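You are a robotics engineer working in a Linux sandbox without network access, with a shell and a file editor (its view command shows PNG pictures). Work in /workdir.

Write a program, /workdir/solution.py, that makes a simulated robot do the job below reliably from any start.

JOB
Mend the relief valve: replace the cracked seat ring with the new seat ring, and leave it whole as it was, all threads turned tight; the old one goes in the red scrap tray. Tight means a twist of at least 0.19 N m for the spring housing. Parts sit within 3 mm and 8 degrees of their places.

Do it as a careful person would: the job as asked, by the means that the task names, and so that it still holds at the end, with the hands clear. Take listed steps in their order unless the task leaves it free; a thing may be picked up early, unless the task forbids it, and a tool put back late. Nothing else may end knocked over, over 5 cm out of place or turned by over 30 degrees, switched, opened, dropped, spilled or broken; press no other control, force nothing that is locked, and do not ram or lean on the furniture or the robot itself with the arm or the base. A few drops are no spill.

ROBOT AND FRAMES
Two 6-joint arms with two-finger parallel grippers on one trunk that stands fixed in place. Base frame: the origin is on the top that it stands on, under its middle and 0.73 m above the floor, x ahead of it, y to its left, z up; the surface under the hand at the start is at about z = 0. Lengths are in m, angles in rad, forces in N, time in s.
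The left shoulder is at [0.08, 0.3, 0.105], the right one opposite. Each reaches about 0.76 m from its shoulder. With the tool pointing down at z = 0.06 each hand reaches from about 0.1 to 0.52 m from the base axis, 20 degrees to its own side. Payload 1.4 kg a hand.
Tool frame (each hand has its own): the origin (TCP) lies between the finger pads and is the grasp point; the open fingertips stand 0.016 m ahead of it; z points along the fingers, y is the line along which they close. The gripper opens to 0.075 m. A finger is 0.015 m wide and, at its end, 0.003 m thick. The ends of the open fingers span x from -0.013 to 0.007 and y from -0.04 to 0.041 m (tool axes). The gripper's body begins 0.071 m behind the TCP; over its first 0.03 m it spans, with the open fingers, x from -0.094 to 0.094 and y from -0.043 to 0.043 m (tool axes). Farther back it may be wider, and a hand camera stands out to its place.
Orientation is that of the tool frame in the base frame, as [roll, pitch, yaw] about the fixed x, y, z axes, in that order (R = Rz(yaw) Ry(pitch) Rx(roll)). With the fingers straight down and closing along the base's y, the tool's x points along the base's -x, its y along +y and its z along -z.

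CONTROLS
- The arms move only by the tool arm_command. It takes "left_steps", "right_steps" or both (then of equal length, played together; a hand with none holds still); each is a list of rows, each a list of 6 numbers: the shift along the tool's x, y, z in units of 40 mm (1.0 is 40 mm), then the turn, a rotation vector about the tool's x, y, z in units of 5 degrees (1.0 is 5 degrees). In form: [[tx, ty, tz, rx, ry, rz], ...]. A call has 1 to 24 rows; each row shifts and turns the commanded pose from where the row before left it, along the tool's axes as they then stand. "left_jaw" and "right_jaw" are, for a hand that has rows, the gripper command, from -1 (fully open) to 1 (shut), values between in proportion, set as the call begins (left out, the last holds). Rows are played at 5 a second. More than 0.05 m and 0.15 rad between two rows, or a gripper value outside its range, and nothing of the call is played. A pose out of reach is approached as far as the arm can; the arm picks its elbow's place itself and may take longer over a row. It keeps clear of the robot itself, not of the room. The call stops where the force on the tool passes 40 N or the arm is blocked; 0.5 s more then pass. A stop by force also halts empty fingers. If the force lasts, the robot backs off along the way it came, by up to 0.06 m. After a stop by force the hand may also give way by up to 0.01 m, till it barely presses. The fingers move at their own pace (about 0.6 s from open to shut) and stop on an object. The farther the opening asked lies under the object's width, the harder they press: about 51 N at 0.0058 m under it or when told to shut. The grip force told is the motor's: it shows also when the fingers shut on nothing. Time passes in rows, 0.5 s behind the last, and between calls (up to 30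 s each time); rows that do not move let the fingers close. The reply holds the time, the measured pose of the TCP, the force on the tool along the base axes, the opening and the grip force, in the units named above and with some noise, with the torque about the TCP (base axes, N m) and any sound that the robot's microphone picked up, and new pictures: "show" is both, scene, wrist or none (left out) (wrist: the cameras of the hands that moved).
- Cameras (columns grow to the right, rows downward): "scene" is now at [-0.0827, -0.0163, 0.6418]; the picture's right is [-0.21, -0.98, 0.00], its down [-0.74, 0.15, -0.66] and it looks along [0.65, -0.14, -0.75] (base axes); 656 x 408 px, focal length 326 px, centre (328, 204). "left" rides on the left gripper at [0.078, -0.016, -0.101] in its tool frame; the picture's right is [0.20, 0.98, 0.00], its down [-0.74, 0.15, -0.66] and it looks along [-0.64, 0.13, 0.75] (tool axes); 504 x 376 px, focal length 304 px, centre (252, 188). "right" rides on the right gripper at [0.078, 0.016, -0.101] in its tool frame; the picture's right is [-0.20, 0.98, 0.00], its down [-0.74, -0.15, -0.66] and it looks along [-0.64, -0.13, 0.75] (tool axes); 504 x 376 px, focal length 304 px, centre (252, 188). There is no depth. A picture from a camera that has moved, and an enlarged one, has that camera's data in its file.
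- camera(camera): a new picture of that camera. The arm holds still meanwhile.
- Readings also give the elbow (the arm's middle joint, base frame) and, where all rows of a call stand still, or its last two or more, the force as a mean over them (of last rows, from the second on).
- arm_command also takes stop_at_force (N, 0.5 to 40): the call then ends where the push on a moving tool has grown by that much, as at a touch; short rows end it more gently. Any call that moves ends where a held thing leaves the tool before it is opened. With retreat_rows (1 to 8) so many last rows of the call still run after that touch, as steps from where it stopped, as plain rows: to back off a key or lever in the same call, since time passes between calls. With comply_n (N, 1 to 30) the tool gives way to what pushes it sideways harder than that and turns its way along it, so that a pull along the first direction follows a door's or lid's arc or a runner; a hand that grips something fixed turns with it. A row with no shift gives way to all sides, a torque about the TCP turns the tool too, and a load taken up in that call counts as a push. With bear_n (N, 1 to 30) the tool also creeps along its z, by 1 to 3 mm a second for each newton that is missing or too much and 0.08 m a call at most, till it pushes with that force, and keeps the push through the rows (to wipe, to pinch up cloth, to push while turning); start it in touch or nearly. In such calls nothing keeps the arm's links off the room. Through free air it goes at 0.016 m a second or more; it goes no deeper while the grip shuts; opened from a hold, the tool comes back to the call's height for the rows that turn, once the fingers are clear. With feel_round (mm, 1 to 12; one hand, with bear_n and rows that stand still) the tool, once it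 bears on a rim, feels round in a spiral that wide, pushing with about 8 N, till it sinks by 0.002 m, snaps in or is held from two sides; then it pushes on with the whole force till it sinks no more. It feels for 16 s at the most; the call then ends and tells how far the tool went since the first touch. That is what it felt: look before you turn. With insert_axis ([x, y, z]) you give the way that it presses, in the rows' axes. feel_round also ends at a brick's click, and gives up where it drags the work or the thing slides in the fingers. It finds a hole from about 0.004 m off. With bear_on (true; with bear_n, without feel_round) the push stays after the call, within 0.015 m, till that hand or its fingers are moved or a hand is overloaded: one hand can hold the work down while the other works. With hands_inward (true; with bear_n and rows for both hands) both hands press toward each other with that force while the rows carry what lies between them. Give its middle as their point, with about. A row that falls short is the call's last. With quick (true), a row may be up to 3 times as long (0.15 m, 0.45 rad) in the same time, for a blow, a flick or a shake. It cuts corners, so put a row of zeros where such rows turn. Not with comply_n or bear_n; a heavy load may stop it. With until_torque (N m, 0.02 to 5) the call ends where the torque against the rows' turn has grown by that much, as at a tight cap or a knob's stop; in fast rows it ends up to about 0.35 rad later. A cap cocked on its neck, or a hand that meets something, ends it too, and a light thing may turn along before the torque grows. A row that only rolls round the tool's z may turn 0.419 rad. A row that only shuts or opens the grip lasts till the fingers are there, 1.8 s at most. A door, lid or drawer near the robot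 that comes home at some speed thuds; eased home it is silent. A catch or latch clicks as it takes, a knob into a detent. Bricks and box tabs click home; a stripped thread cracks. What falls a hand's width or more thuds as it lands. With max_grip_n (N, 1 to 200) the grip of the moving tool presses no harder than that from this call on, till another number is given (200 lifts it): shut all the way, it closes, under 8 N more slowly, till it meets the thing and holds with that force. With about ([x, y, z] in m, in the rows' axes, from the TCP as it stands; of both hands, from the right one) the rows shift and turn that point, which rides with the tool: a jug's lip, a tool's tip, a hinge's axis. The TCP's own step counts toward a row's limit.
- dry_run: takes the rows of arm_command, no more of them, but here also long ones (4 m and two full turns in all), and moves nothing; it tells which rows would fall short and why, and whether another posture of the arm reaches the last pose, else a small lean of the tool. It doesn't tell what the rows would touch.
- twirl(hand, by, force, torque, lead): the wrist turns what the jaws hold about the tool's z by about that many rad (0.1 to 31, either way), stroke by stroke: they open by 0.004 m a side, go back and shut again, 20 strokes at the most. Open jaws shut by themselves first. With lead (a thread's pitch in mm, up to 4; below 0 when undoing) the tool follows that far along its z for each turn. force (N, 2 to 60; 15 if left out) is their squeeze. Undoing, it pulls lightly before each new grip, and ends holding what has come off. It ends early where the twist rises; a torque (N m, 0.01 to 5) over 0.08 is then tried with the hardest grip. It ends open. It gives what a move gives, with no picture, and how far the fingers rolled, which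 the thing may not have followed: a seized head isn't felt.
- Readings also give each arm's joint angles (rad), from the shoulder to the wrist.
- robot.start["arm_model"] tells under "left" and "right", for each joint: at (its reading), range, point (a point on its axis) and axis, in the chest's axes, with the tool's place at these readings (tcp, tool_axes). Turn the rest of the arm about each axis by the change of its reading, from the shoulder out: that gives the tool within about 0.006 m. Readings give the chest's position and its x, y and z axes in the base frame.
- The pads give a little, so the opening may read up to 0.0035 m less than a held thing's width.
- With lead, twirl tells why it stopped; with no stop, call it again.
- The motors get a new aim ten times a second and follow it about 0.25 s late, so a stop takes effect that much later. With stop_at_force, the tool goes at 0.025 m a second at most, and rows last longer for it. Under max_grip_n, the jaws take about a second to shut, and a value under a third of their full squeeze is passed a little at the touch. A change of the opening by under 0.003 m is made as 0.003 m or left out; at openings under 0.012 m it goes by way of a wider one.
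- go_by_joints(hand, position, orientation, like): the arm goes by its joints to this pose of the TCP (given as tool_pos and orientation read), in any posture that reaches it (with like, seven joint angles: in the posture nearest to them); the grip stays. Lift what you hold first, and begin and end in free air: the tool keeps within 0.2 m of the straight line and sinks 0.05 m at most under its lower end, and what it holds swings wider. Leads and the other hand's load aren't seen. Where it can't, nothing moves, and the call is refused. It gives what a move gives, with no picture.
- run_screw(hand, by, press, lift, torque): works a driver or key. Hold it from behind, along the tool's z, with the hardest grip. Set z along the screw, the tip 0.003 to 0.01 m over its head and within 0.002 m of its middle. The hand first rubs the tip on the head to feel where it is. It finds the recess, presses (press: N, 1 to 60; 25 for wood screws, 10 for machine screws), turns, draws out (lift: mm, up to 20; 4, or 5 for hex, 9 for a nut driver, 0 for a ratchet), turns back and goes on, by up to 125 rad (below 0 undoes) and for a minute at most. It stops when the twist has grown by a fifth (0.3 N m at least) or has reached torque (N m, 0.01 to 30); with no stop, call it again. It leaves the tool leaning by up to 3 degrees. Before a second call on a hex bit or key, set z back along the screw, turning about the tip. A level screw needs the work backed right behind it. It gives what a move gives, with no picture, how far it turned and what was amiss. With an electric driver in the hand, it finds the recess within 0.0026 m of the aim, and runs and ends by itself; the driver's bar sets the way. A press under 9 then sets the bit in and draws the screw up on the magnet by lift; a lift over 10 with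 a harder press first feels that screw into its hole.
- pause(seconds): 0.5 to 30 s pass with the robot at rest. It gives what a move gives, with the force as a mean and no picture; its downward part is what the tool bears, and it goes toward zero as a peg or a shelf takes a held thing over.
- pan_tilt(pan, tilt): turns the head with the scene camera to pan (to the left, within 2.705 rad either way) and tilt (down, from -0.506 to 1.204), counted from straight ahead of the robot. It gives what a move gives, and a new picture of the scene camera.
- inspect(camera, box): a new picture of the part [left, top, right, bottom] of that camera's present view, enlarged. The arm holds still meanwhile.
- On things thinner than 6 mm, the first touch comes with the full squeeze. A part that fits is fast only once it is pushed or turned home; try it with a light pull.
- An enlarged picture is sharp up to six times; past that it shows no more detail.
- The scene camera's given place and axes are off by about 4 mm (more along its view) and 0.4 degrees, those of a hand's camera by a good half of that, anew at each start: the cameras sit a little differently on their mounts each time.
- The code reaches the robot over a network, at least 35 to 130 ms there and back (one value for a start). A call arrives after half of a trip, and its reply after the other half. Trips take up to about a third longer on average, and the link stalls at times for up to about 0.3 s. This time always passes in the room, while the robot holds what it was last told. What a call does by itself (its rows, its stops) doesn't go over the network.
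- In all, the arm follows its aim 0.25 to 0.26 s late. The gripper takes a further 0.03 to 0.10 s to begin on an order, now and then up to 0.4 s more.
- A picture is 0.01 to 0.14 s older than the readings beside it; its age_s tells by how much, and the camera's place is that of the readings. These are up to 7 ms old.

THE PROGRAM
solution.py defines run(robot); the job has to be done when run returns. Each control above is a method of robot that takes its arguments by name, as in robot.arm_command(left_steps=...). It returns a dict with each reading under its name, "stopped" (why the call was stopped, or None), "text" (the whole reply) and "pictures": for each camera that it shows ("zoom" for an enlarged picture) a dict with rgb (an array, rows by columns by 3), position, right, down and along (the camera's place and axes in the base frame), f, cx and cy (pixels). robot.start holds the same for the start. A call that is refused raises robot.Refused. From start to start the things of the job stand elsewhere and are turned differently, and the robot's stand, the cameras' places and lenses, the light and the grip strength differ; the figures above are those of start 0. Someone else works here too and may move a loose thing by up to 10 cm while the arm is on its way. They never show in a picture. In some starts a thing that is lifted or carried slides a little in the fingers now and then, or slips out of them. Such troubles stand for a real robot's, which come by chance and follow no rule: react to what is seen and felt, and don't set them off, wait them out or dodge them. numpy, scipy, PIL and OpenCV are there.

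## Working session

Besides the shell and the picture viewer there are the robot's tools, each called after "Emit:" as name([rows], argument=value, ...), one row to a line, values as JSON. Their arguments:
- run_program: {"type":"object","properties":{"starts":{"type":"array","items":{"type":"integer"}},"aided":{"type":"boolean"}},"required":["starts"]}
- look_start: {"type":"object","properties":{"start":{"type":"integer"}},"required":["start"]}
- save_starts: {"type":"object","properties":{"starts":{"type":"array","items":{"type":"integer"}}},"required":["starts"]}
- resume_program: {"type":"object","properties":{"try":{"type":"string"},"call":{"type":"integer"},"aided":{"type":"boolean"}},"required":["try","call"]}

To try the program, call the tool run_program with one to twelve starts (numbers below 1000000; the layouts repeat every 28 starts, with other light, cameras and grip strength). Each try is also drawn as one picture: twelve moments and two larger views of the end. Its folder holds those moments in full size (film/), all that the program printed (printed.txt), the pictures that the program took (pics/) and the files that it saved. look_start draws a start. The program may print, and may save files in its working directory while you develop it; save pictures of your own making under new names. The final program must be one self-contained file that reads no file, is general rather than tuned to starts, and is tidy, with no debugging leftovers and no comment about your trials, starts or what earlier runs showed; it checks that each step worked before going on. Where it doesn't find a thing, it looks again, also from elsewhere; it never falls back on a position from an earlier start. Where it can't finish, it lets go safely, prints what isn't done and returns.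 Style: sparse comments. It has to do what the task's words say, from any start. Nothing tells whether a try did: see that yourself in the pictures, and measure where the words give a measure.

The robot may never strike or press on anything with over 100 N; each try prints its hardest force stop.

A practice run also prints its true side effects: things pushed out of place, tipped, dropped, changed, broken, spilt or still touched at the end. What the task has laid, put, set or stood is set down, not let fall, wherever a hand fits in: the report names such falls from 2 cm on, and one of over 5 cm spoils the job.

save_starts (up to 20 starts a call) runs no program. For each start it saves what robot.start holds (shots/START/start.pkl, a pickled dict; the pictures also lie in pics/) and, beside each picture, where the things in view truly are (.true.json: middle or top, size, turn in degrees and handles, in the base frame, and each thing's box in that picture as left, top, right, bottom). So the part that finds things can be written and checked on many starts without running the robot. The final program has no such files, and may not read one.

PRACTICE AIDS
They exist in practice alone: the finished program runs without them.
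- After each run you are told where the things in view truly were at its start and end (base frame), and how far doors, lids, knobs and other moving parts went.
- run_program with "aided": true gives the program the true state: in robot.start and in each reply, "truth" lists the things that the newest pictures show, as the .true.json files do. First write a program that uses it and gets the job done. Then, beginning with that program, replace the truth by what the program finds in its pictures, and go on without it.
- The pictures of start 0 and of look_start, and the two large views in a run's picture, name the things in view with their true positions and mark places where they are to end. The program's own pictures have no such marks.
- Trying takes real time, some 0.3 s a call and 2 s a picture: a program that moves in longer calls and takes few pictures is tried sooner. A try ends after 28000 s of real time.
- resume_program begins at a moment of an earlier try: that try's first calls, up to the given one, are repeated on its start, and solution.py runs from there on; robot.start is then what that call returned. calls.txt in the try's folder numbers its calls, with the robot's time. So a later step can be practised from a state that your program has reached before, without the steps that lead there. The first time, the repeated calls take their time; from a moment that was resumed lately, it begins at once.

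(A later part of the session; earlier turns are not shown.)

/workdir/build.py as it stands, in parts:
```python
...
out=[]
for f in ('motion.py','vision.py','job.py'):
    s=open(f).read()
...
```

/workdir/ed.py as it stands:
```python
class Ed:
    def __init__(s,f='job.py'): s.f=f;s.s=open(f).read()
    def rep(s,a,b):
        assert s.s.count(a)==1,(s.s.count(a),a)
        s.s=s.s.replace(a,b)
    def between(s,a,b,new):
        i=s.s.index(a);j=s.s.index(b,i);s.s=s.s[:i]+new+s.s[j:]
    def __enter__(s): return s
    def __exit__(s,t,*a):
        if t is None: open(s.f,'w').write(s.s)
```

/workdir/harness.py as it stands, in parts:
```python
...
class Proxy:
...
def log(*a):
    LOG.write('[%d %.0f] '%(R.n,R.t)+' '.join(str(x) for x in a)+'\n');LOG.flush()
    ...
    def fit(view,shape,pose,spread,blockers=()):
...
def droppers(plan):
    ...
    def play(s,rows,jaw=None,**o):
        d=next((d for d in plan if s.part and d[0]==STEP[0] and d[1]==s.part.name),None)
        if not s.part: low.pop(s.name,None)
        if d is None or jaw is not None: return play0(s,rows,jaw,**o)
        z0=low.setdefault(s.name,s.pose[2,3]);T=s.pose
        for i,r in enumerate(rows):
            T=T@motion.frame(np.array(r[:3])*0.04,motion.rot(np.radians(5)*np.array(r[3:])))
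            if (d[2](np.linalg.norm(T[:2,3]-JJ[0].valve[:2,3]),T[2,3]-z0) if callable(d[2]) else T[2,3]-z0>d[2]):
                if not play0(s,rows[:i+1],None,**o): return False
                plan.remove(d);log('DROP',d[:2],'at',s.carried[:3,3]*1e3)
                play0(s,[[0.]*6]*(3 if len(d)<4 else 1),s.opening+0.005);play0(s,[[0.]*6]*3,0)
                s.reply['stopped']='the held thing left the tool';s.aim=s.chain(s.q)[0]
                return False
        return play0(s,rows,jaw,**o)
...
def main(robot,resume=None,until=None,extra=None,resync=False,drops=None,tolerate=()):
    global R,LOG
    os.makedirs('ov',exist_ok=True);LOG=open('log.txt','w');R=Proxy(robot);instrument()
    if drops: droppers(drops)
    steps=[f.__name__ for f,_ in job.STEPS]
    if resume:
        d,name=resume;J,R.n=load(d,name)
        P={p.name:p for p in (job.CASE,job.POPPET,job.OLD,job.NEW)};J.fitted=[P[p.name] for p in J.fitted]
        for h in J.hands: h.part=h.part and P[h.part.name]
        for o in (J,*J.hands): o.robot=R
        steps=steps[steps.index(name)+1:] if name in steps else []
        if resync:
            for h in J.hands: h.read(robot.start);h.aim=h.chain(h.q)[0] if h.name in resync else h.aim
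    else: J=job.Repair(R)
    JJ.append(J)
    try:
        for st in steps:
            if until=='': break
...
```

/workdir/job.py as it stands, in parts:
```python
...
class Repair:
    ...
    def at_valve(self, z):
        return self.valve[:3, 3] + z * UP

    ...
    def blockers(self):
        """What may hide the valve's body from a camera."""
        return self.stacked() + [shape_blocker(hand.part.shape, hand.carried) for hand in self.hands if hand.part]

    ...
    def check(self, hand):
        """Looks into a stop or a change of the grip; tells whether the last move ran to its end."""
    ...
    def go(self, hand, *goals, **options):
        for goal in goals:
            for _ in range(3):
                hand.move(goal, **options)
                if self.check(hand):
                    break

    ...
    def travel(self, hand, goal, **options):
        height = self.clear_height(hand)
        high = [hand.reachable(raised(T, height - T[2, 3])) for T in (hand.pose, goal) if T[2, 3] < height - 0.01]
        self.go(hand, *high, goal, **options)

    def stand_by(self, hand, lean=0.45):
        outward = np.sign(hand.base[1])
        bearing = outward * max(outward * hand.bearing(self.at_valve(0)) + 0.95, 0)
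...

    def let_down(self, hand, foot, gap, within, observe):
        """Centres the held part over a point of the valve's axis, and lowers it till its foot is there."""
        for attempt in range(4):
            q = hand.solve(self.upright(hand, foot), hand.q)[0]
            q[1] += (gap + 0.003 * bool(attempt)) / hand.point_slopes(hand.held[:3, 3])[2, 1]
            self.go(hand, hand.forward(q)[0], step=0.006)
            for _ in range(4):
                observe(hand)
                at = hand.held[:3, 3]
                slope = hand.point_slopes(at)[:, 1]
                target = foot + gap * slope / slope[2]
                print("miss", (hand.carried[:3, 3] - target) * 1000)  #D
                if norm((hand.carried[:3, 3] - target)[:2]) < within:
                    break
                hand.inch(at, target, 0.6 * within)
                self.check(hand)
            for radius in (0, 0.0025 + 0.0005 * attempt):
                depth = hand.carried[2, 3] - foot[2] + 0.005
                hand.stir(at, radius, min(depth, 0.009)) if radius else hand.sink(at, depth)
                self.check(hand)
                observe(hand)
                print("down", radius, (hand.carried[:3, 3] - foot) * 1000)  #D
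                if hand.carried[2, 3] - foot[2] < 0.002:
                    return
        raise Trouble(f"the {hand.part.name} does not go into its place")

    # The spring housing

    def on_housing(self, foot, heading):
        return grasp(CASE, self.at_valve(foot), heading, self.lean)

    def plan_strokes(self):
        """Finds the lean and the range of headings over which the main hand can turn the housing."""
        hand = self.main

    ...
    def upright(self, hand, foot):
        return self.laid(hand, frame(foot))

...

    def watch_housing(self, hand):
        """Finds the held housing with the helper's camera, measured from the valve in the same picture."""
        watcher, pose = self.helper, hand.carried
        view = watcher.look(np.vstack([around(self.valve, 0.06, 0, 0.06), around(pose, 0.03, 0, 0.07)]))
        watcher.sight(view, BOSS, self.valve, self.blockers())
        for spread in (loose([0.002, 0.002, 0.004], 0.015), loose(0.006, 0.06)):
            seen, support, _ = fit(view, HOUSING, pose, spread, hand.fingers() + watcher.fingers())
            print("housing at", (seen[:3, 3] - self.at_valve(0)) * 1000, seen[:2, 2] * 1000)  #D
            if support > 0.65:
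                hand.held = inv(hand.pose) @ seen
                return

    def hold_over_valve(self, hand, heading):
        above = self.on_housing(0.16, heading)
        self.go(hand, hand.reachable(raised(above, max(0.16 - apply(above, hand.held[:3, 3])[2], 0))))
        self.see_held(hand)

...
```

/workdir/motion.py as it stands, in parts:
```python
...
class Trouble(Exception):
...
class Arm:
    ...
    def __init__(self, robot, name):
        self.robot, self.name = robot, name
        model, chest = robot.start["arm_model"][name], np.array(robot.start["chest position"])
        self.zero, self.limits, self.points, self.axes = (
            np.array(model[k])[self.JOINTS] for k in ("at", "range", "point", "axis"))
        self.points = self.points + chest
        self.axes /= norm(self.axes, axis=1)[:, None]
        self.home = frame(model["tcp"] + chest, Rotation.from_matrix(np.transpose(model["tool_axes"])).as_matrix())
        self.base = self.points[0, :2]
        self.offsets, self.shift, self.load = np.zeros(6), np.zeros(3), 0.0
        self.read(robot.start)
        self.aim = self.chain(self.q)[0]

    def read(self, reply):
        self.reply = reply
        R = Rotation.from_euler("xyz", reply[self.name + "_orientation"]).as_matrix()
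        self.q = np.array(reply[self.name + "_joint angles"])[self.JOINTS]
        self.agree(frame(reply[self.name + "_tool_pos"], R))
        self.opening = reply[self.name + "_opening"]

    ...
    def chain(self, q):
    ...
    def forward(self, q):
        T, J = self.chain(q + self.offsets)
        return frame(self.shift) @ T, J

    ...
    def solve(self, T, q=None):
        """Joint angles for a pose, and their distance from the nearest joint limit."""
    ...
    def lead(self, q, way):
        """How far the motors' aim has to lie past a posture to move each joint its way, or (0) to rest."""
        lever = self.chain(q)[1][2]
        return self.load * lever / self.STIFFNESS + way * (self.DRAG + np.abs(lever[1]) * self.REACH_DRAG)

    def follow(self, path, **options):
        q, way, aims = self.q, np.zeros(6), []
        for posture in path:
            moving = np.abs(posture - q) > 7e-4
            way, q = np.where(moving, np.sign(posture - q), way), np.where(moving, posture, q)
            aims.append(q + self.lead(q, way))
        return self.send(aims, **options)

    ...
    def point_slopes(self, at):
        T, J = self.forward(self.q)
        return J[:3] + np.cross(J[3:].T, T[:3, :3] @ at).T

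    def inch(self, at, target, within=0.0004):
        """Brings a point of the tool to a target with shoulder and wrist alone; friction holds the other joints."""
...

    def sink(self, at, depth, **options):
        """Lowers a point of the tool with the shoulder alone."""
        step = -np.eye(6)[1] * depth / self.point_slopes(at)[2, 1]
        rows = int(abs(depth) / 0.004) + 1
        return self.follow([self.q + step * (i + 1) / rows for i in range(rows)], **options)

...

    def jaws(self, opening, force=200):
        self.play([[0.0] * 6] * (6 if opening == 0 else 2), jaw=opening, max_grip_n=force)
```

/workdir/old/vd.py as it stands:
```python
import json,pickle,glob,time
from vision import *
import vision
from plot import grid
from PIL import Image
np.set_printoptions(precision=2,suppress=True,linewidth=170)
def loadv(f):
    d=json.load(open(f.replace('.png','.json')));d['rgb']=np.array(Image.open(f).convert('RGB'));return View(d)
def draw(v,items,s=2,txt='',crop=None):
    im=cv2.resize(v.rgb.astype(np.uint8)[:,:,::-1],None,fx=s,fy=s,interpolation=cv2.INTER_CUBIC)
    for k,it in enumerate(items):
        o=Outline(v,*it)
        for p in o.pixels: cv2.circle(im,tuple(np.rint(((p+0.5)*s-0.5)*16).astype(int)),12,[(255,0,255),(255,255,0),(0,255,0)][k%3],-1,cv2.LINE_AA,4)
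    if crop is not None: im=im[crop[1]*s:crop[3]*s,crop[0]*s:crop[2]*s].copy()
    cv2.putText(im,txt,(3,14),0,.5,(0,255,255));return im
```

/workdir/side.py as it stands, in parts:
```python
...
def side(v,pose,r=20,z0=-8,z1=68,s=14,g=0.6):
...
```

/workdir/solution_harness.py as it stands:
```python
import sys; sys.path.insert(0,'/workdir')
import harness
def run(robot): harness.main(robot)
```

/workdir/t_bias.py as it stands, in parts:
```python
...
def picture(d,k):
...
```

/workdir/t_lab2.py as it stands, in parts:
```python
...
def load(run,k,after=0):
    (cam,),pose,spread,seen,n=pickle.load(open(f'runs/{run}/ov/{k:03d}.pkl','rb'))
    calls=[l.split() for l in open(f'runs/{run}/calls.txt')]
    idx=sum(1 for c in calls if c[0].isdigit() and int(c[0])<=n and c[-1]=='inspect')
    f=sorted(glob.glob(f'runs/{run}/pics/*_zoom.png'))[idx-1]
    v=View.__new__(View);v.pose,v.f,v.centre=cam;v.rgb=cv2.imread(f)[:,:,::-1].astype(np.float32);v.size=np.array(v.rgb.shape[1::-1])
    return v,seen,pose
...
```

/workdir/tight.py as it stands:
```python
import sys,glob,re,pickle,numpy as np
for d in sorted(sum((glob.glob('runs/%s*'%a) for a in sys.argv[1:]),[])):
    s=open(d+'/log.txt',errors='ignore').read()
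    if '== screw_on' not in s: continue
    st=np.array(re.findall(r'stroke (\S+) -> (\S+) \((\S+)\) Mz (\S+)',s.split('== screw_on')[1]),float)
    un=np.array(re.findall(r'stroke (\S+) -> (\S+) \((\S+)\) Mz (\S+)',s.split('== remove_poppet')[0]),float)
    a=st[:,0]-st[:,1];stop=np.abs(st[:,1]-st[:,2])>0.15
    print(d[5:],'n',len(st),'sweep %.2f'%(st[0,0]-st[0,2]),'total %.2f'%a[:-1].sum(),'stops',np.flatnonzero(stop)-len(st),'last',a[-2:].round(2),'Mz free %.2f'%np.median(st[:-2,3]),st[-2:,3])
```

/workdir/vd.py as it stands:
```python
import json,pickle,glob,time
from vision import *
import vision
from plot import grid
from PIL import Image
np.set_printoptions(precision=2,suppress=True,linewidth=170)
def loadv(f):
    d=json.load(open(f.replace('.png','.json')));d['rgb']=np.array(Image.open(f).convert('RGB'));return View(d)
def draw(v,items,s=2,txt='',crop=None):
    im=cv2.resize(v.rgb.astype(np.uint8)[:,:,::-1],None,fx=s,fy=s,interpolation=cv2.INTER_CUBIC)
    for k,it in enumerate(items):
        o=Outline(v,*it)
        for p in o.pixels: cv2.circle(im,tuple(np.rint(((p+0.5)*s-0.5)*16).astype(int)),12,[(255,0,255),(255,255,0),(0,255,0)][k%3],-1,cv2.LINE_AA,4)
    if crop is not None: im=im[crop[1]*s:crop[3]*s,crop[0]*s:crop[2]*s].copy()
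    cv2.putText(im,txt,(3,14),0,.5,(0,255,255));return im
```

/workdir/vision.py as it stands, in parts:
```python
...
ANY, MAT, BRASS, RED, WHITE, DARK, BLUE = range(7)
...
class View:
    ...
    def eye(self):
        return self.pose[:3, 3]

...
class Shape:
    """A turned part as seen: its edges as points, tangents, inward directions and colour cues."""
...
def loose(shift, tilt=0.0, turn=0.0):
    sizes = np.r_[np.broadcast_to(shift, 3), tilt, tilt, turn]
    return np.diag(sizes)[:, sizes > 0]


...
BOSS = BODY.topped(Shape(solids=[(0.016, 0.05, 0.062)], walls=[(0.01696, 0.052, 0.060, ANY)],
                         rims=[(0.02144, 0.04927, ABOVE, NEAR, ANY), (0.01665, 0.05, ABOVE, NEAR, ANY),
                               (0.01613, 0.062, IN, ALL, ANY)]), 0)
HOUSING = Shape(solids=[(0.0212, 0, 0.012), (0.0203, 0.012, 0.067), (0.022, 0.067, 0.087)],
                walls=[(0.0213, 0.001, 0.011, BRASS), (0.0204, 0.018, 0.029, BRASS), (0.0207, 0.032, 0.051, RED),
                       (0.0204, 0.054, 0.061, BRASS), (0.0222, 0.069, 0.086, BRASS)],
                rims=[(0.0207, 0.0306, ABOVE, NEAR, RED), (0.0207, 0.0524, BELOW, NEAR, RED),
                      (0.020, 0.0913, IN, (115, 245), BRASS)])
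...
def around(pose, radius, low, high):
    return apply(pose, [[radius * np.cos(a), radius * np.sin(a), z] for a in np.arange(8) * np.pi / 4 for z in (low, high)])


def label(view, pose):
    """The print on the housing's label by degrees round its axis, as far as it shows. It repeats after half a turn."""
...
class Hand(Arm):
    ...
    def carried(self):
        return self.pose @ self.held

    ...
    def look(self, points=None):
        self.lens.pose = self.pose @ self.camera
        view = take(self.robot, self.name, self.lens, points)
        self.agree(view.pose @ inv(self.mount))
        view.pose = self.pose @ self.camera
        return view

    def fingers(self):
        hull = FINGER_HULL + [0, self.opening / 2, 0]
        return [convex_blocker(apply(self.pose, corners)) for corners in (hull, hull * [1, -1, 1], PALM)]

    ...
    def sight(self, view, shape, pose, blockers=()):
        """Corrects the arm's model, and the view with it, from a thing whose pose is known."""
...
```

View /workdir/tmp/m.png

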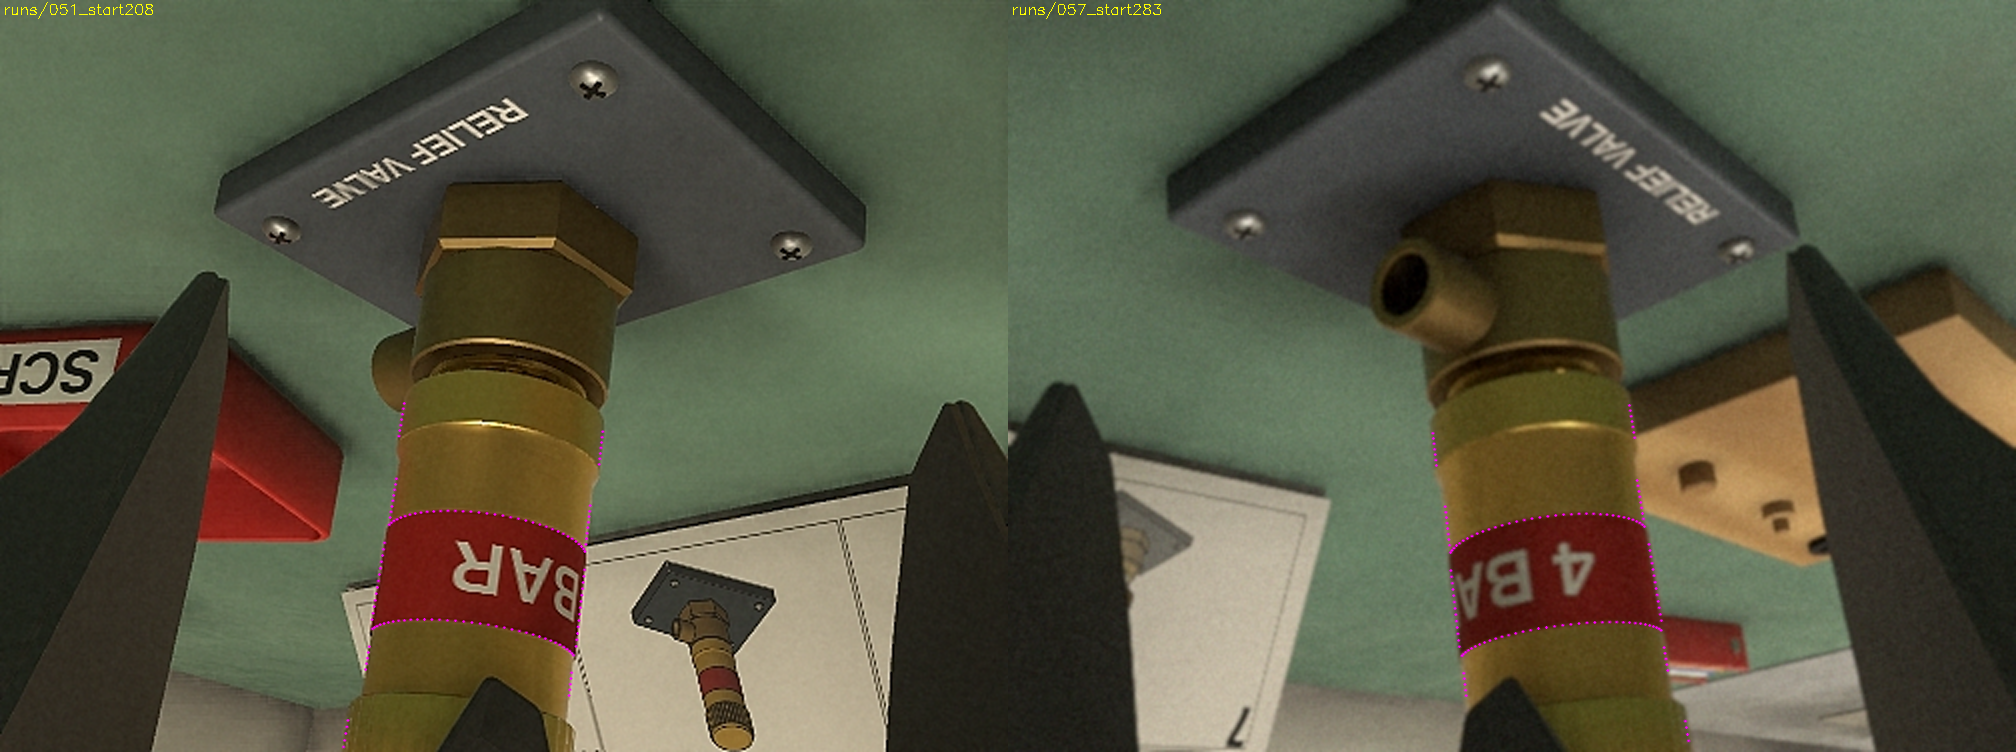

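```bash
cd /workdir && for r in 057_start280 057_start253 057_start255 055_start225 057_start258 055_start226; do echo "## $r"; grep -a 'label\|slipped\|STOP.*left the\|righting' runs/$r/log.txt | cut -c1-100 | tr '\n' ';'; echo; sed -n '/== fit_housing/,/== screw_on/p' runs/$r/log.txt | grep -a 'down\|housing at' | tail -2 | sed 's/  */ /g'; done; python tight.py 057
```

```text
## 057_start280
[287 394] label -14;[291 395] label now 0;
[306 410] housing at [ 0.93 -0.98 55.13] [-3.1 2.17]
[306 410] down 0 [ 0.93 -0.98 -1.87]
## 057_start253
[256 381] label -9;[260 383] label now 0;
[295 418] housing at [ 1.07 -0.95 58.94] [39.59 -2.42]
[295 418] down 0.0025 [ 1.07 -0.95 1.94]
## 057_start255
[236 361] label 17;[240 363] label now 0;
[271 408] housing at [ 2.21 3.21 57.19] [ 69.35 -38.8 ]
[271 408] down 0.0035 [2.21 3.21 0.19]
## 055_start225
[283 406] label -3;[287 408] label now 0;
[304 430] housing at [-0.53 3.04 54.49] [ 81.53 -33.78]
[304 430] down 0.0025 [-0.53 3.04 -2.51]
## 057_start258
[119 236]   STOP arm_command stopped in row 6 (right hand): the held thing left the tool; the comman;[346 449] label 24;[350 450] label now 0;
[390 483] housing at [ 0.3 0.58 55.29] [-2.74 -5.46]
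[390 483] down 0 [ 0.3 0.58 -1.71]
## 055_start226
[82 201]   STOP arm_command stopped in row 2 (right hand): the held thing left the tool; the command;[83 203] the spring housing slipped out of the fingers;[290 410] label 18;[294 412] label now 1;
[326 440] housing at [ 0.57 -0.1 58.96] [-5.1 -5.48]
[326 440] down 0 [ 0.57 -0.1 1.96]
057_start252 n 11 sweep 2.80 total 25.40 stops [-2 -1] last [0.31 0.01] Mz free 0.08 [0.04 0.04]
057_start253 n 14 sweep 3.20 total 26.61 stops [-7 -5 -3 -2 -1] last [0.03 0.03] Mz free 0.09 [0.02 0.  ]
057_start255 n 10 sweep 3.20 total 25.34 stops [-3 -2 -1] last [0.13 0.11] Mz free 0.09 [ 0.04 -0.01]
057_start258 n 10 sweep 3.20 total 25.40 stops [-3 -2 -1] last [0.16 0.15] Mz free 0.08 [0.07 0.02]
057_start259 n 10 sweep 3.20 total 25.40 stops [-3 -2 -1] last [0.15 0.12] Mz free 0.08 [0.06 0.04]
057_start264 n 12 sweep 2.80 total 25.64 stops [-3 -2 -1] last [0.32 0.32] Mz free 0.12 [ 0.01 -0.02]
057_start280 n 12 sweep 2.80 total 25.81 stops [-3 -2 -1] last [ 0.45 -0.01] Mz free 0.06 [0.05 0.1 ]
057_start281 n 10 sweep 3.20 total 25.34 stops [-3 -2 -1] last [0.14 0.08] Mz free 0.11 [0.06 0.04]
057_start283 n 10 sweep 3.20 total 25.30 stops [-3 -2 -1] last [0.14 0.1 ] Mz free 0.10 [0.03 0.  ]
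057_start287 n 10 sweep 3.20 total 25.42 stops [-3 -2 -1] last [0.15 0.14] Mz free 0.10 [-0.02  0.01]
```

```bash
cd /workdir && cat > t_lab3.py <<'EOF'
from t_bias import *
truth={'057_start252':-91,'057_start253':-85,'057_start255':-86,'057_start258':-92,'057_start259':-90,'057_start264':-91,'057_start280':-98,'057_start281':-89,'057_start283':-88,'057_start287':-90,'055_start225':-96,'055_start226':-92,'055_start227':-91,'055_start228':-91,'055_start229':-91,'055_start232':-92}
for name,y in truth.items():
    d='runs/'+name;s=open(d+'/log.txt',errors='ignore').read();J,_=harness.load(name,'fit_housing')
    ks=[int(k) for k in re.findall(r'fit(\d+) watch_housing sup',s)];out=[]
    for k in (ks[0],ks[1],ks[-2],ks[-1]):
        v,p=picture(d,k);seen=label(v,p)
        out.append(max(range(-90, 90), key=lambda g: (np.roll(seen, g, 1) * J.label).sum()))
    print(name,y,out)
EOF
python t_lab3.py
```

```text
057_start252 -91 [1, 1, 1, 1]
057_start253 -85 [-1, -1, -1, -1]
057_start255 -86 [-1, -1, -2, -4]
057_start258 -92 [0, 0, 1, 1]
057_start259 -90 [-1, -1, -1, -1]
057_start264 -91 [0, 0, 1, 1]
057_start280 -98 [1, 0, 5, 9]
057_start281 -89 [-1, -2, -1, -1]
057_start283 -88 [0, 0, -2, -3]
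057_start287 -90 [-1, -1, 0, 0]
055_start225 -96 [-2, -1, 5, 6]
055_start226 -92 [1, 1, 1, 1]
055_start227 -91 [0, 0, 0, 0]
055_start228 -91 [1, 1, 1, 1]
055_start229 -91 [1, 0, 0, 1]
055_start232 -92 [2, 2, 1, 1]
```

```bash
cd /workdir && sed -n '/== fit_housing/,/== screw_on/p' runs/057_start280/log.txt | grep -av '\.s sup\|sup 0.9\|sup 1' | sed 's/  */ /g' | cut -c1-100 | tail -32; python - <<'EOF'
import pickle,numpy as np
np.set_printoptions(precision=1,suppress=True,linewidth=200)
M=pickle.load(open('runs/057_start280/mot.pkl','rb'))
for m in M:
    if 288<=m['n']<=308: a=m['pose'][:3,1];print(m['n'],m['h'],m['free'],'dq',(m['q']-m['q0'])*1e3,'heading %.1f'%np.degrees(np.arctan2(-a[0],a[1])),'op %.1f'%(m['op']*1e3))
EOF
```

```text
[269 375] choose [ 0.18 -0.02 0. ] swing 0.00 lean 0.45 merit 3.0
[272 380] fit078 close_in sup 0.89 [-0.6 0.7 0.4 0. 0. 0. ]
[274 382] fit079 close_in sup 0.86 [ 0.3 -0.5 -0.6 0. 0. 0. ]
[276 383] fit080 close_in sup 0.81 [-0.2 0.3 -0.2 0. 0. 0. ]
[280 388] fit081 see_held sup 0.82 [-1.3 0.4 0.2 -5.6 10.9 -0.1]
[280 388] held [31.32 0.54 73.11] axis [-0.44 -0.01 -0.9 ] op 44.8
[282 389] fit082 see_held sup 0.85 [-1.1 -0.6 -0.1 -3.1 2.9 -0. ]
[282 389] held [31.39 0.66 73.18] axis [-0.44 -0.01 -0.9 ] op 44.8
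[282 389] lift risen 12.2 slid [ 0.07 0.12 0.06 -2.37 2.13 1.27] op 44.8
[284 392] fit083 see_held sup 0.75 [ -1. -0.8 1.2 16.5 -13.7 -0.2]
[284 392] held [30.78 0.6 71.75] axis [-0.42 -0. -0.91] op 44.8
[286 394] fit084 see_held sup 0.85 [-0.7 -0.5 -0. -2.9 0.6 -0. ]
[286 394] held [30.81 0.59 71.71] axis [-0.42 -0. -0.91] op 44.8
[287 394] label -14
[290 395] fit085 see_held sup 0.85 [-0.9 -0.3 0.1 -0.8 1. -0. ]
[290 395] held [30.84 0.61 71.6 ] axis [-0.42 -0. -0.91] op 44.8
[291 395] label now 0
[291 395] choose [ 0.33 -0.02 0. ] swing 0.00 lean 0.55 merit 3.0
[294 400] housing at [ -2. 0.8 160.05] [-5.18 -8.24]
[296 401] housing at [ -1.69 -0.53 137.13] [-17.39 -18.52]
[296 401] miss [-0.75 0.48 -2.87]
[298 403] housing at [ -1.52 0.85 120.93] [12.46 13.82]
[298 403] down 0 [-1.52 0.85 -3.07]
[300 405] housing at [-0.31 0.2 89.35] [-21.89 -22.98]
[300 405] miss [-0.82 -0.33 -3.65]
[302 407] housing at [-2.01 -1.07 70.78] [12.18 13.97]
[302 407] down 0 [-2.01 -1.07 -5.22]
[304 408] housing at [ 0.07 1.07 67.06] [-19.7 -20.06]
[304 408] miss [-0.85 0.09 -2.94]
[306 410] housing at [ 0.93 -0.98 55.13] [-3.1 2.17]
[306 410] down 0 [ 0.93 -0.98 -1.87]
[310 416] == screw_on
289 right True dq [ 20.3  13.8 -14.2  15.3 105.9 232.9] heading 32.9 op 44.8
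292 left True dq [ 908.7 -213.4  207.4  -90.   -27.9  -38. ] heading -50.2 op 74.9
293 left True dq [  -0.5  -11.3  188.7 -179.2    4.7    3.9] heading -49.9 op 74.9
295 right True dq [  -6.6  -84.2  213.8 -155.5   -2.7   -5. ] heading 32.8 op 44.8
297 right True dq [ 0.6 43.5  4.5 -3.3 -0.7 -1.2] heading 32.9 op 44.8
299 right True dq [  -6.2  -98.4  256.2 -211.1   -6.1   -4.7] heading 33.0 op 44.2
301 right True dq [ 1.7 46.5  5.9 -1.6  0.9  0.3] heading 33.0 op 44.2
303 right True dq [ -1.3 -49.4  84.5 -82.7  -1.5   0.4] heading 33.0 op 44.2
305 right True dq [-0.7 35.4 -1.5 -2.6  6.4 -0.1] heading 32.8 op 44.2
307 right True dq [ 0.4 -0.3 -0.   0.7  0.7 -1.5] heading 32.8 op 43.8
308 right None dq [ 0.6 -0.2  0.4 -0.5  0.1  0.5] heading 32.9 op 74.9
```

```bash
cd /workdir && cp job.py old/job_v4c.py && cp motion.py old/motion_v4c.py && cp vision.py old/vision_v4c.py && python - <<'EOF'
from ed import Ed
with Ed('motion.py') as e:
    e.rep('''        self.aim = self.chain(self.q)[0]

    def read(''','''        self.aim, self.adrift = self.chain(self.q)[0], False

    def read(''')
    e.rep('''                self.aim = self.chain(self.q)[0]
                return False
        return True
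''','''                self.aim, self.adrift = self.chain(self.q)[0], True
                return False
        return True

    def set_aim(self):
        """Gives the motors a known aim again; a stop leaves it where the arm happened to be."""
        aim, self.adrift = self.chain(self.q + self.lead(self.q, 0))[0], False
        angles = Rotation.from_matrix(aim[:3, :3]).as_euler("xyz")
        with suppress(self.robot.Refused):
            self.read(self.robot.go_by_joints(hand=self.name, position=aim[:3, 3].tolist(), orientation=angles.tolist(),
                                              like=list(self.reply[self.name + "_joint angles"])))
            self.aim = aim
''')
with Ed('job.py') as e:
    e.rep('''        self.go(hand, *high, goal, **options)
''','''        self.go(hand, *high, goal, **options)
        if hand.adrift:
            hand.set_aim()
''')
    e.between('    def let_down(self','    # The spring housing','''    def centre(self, hand, point, gap, within, observe):
        """Brings the held part to where the shoulder alone would lower it by the gap onto a point."""
        for _ in range(4):
            observe(hand)
            at = hand.held[:3, 3]
            slope = hand.point_slopes(at)[:, 1]
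            target = point + gap * slope / slope[2]
            print("miss", (hand.carried[:3, 3] - target) * 1000)  #D
            if norm((hand.carried[:3, 3] - target)[:2]) < within:
                break
            hand.inch(at, target, 0.6 * within)
            self.check(hand)

    def let_down(self, hand, foot, gap, within, observe):
        """Lowers the held part's foot to a point of the valve's axis; where it catches, the next aim is to the other side."""
        aim = foot
        for extra in (0, 0.003, 0.003, 0.003, 0.003, 0.003, 0.003):
            q = hand.solve(self.upright(hand, aim), hand.q)[0]
            q[1] += (gap + extra) / hand.point_slopes(hand.held[:3, 3])[2, 1]
            self.go(hand, hand.forward(q)[0], step=0.006)
            if hand.adrift:
                hand.set_aim()
            self.centre(hand, aim, gap, within, observe)
            misses = []
            for lower in (hand.sink, hand.stir):
                lower(hand.held[:3, 3], hand.carried[2, 3] - foot[2] + 0.005)
                self.check(hand)
                observe(hand)
                misses.append(hand.carried[:3, 3] - foot)
                print("down", 0.003 * (len(misses) - 1), misses[-1] * 1000)  #D
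                if misses[-1][2] < 0.002:
                    return
            aside = misses[0] * [1, 1, 0]
            aim = aim - aside * min(0.4 + 0.0006 / norm(aside), 0.002 / norm(aside))
        raise Trouble(f"the {hand.part.name} does not go into its place")

''')
    e.between('    def watch_housing(self','    def hold_over_valve','''    def watch_housing(self, hand):
        """Finds the held housing with the helper's camera, measured from the valve."""
        watcher, pose = self.helper, hand.carried
        watcher.sight(watcher.look(around(self.valve, 0.065, 0, 0.06)), BOSS, self.valve, self.blockers())
        view = watcher.look(around(pose, 0.026, -0.003, 0.064))
        for spread in (loose([0.002, 0.002, 0.004], 0.015), loose(0.006, 0.06)):
            seen, support, _ = fit(view, HOUSING, pose, spread, hand.fingers() + watcher.fingers())
            print("housing at", (seen[:3, 3] - self.at_valve(0)) * 1000, seen[:2, 2] * 1000)  #D
            if support > 0.65:
                hand.held = inv(hand.pose) @ seen
                return

''')
with Ed('motion.py') as e:
    e.between('    def sink(self','    def jaws(self','''    def sink(self, at, depth):
        """Lowers a point of the tool with the shoulder alone."""
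        step = -np.eye(6)[1] * depth / self.point_slopes(at)[2, 1]
        rows = int(abs(depth) / 0.004) + 1
        self.follow([self.q + step * (i + 1) / rows for i in range(rows)])

    def stir(self, at, depth):
        """Leads a point of the tool round a spiral with the wrist, while the shoulder presses it down."""
        slopes, shares = self.point_slopes(at), np.linspace(0, 1, 24)
        spiral = 0.003 * np.minimum(0.3 + shares, 1) * np.array([np.cos(6 * np.pi * shares), np.sin(6 * np.pi * shares)])
        path = np.tile(self.q - np.eye(6)[1] * min(depth, 0.009) / slopes[2, 1], (len(shares), 1))
        path[:, 3:5] += np.linalg.solve(slopes[:2, 3:5], spiral).T
        self.follow(path)

''')
with Ed('vision.py') as e:
    e.between('HOUSING = Shape(','                rims=[(0.0207, 0.0306','''HOUSING = Shape(solids=[(0.0211, 0, 0.012), (0.0202, 0.012, 0.067), (0.022, 0.067, 0.087)],
                walls=[(0.0212, 0.001, 0.011, BRASS), (0.02028, 0.018, 0.029, BRASS), (0.0207, 0.032, 0.051, RED),
                       (0.02028, 0.054, 0.061, BRASS), (0.0223, 0.069, 0.086, BRASS)],
''')
with Ed('harness.py') as e:
    e.rep("        for h in J.hands: h.part=h.part and P[h.part.name]\n","        for h in J.hands: h.part=h.part and P[h.part.name];h.adrift=getattr(h,'adrift',False)\n")
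    e.rep("s.aim=s.chain(s.q)[0]\n                return False","s.aim=s.chain(s.q)[0];s.adrift=True\n                return False")
EOF
python -c "import job" && cp solution_harness.py solution.py; grep -n "sink(\|stir(" job.py; sed -n '/== remove_poppet/,/== scrap_old/p' runs/057_start258/log.txt | sed 's/  */ /g' | cut -c1-110 | grep -av '\.s sup' | head -50
```

```text
475:            hand.sink(part.at, -0.0018)
[107 221] == remove_poppet
[108 222] choose [0.33 0.18 0.07] swing 0.00 lean 0.60 merit 3.0
[111 228] fit017 see_seated sup 0.88 [-0.2 -0.2 0.1 -8.4 5.2 -0. ]
[111 228] seated [-0.15 -0.21 0.08 -8.4 5.24 -0. ] True
[119 236] STOP arm_command stopped in row 6 (right hand): the held thing left the tool; the commanded pose is 
[121 236] fit021 see_held sup 0.87 [ -0.6 0.4 0.1 -3.4 -10.6 -0. ]
[121 236] held [-1.96 -0.11 7.36] axis [-0.57 0.01 -0.82] op 27.0
[123 238] fit022 see_held sup 0.85 [-0.6 -0.1 0.2 8. -7.2 -0.1]
[123 238] held [-2.06 -0.19 7.21] axis [-0.56 0.02 -0.83] op 27.0
[123 238] lift risen 11.3 slid [ -0.1 -0.08 -0.15 3.28 -10.74 -1.04] op 27.0
[125 240] fit023 see_held sup 0.83 [-0.1 -0.1 -0.2 11.5 -6.2 -0. ]
[125 240] held [-2.26 -0.12 7.17] axis [-0.55 0.02 -0.84] op 27.0
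[127 245] == scrap_old_ring
```

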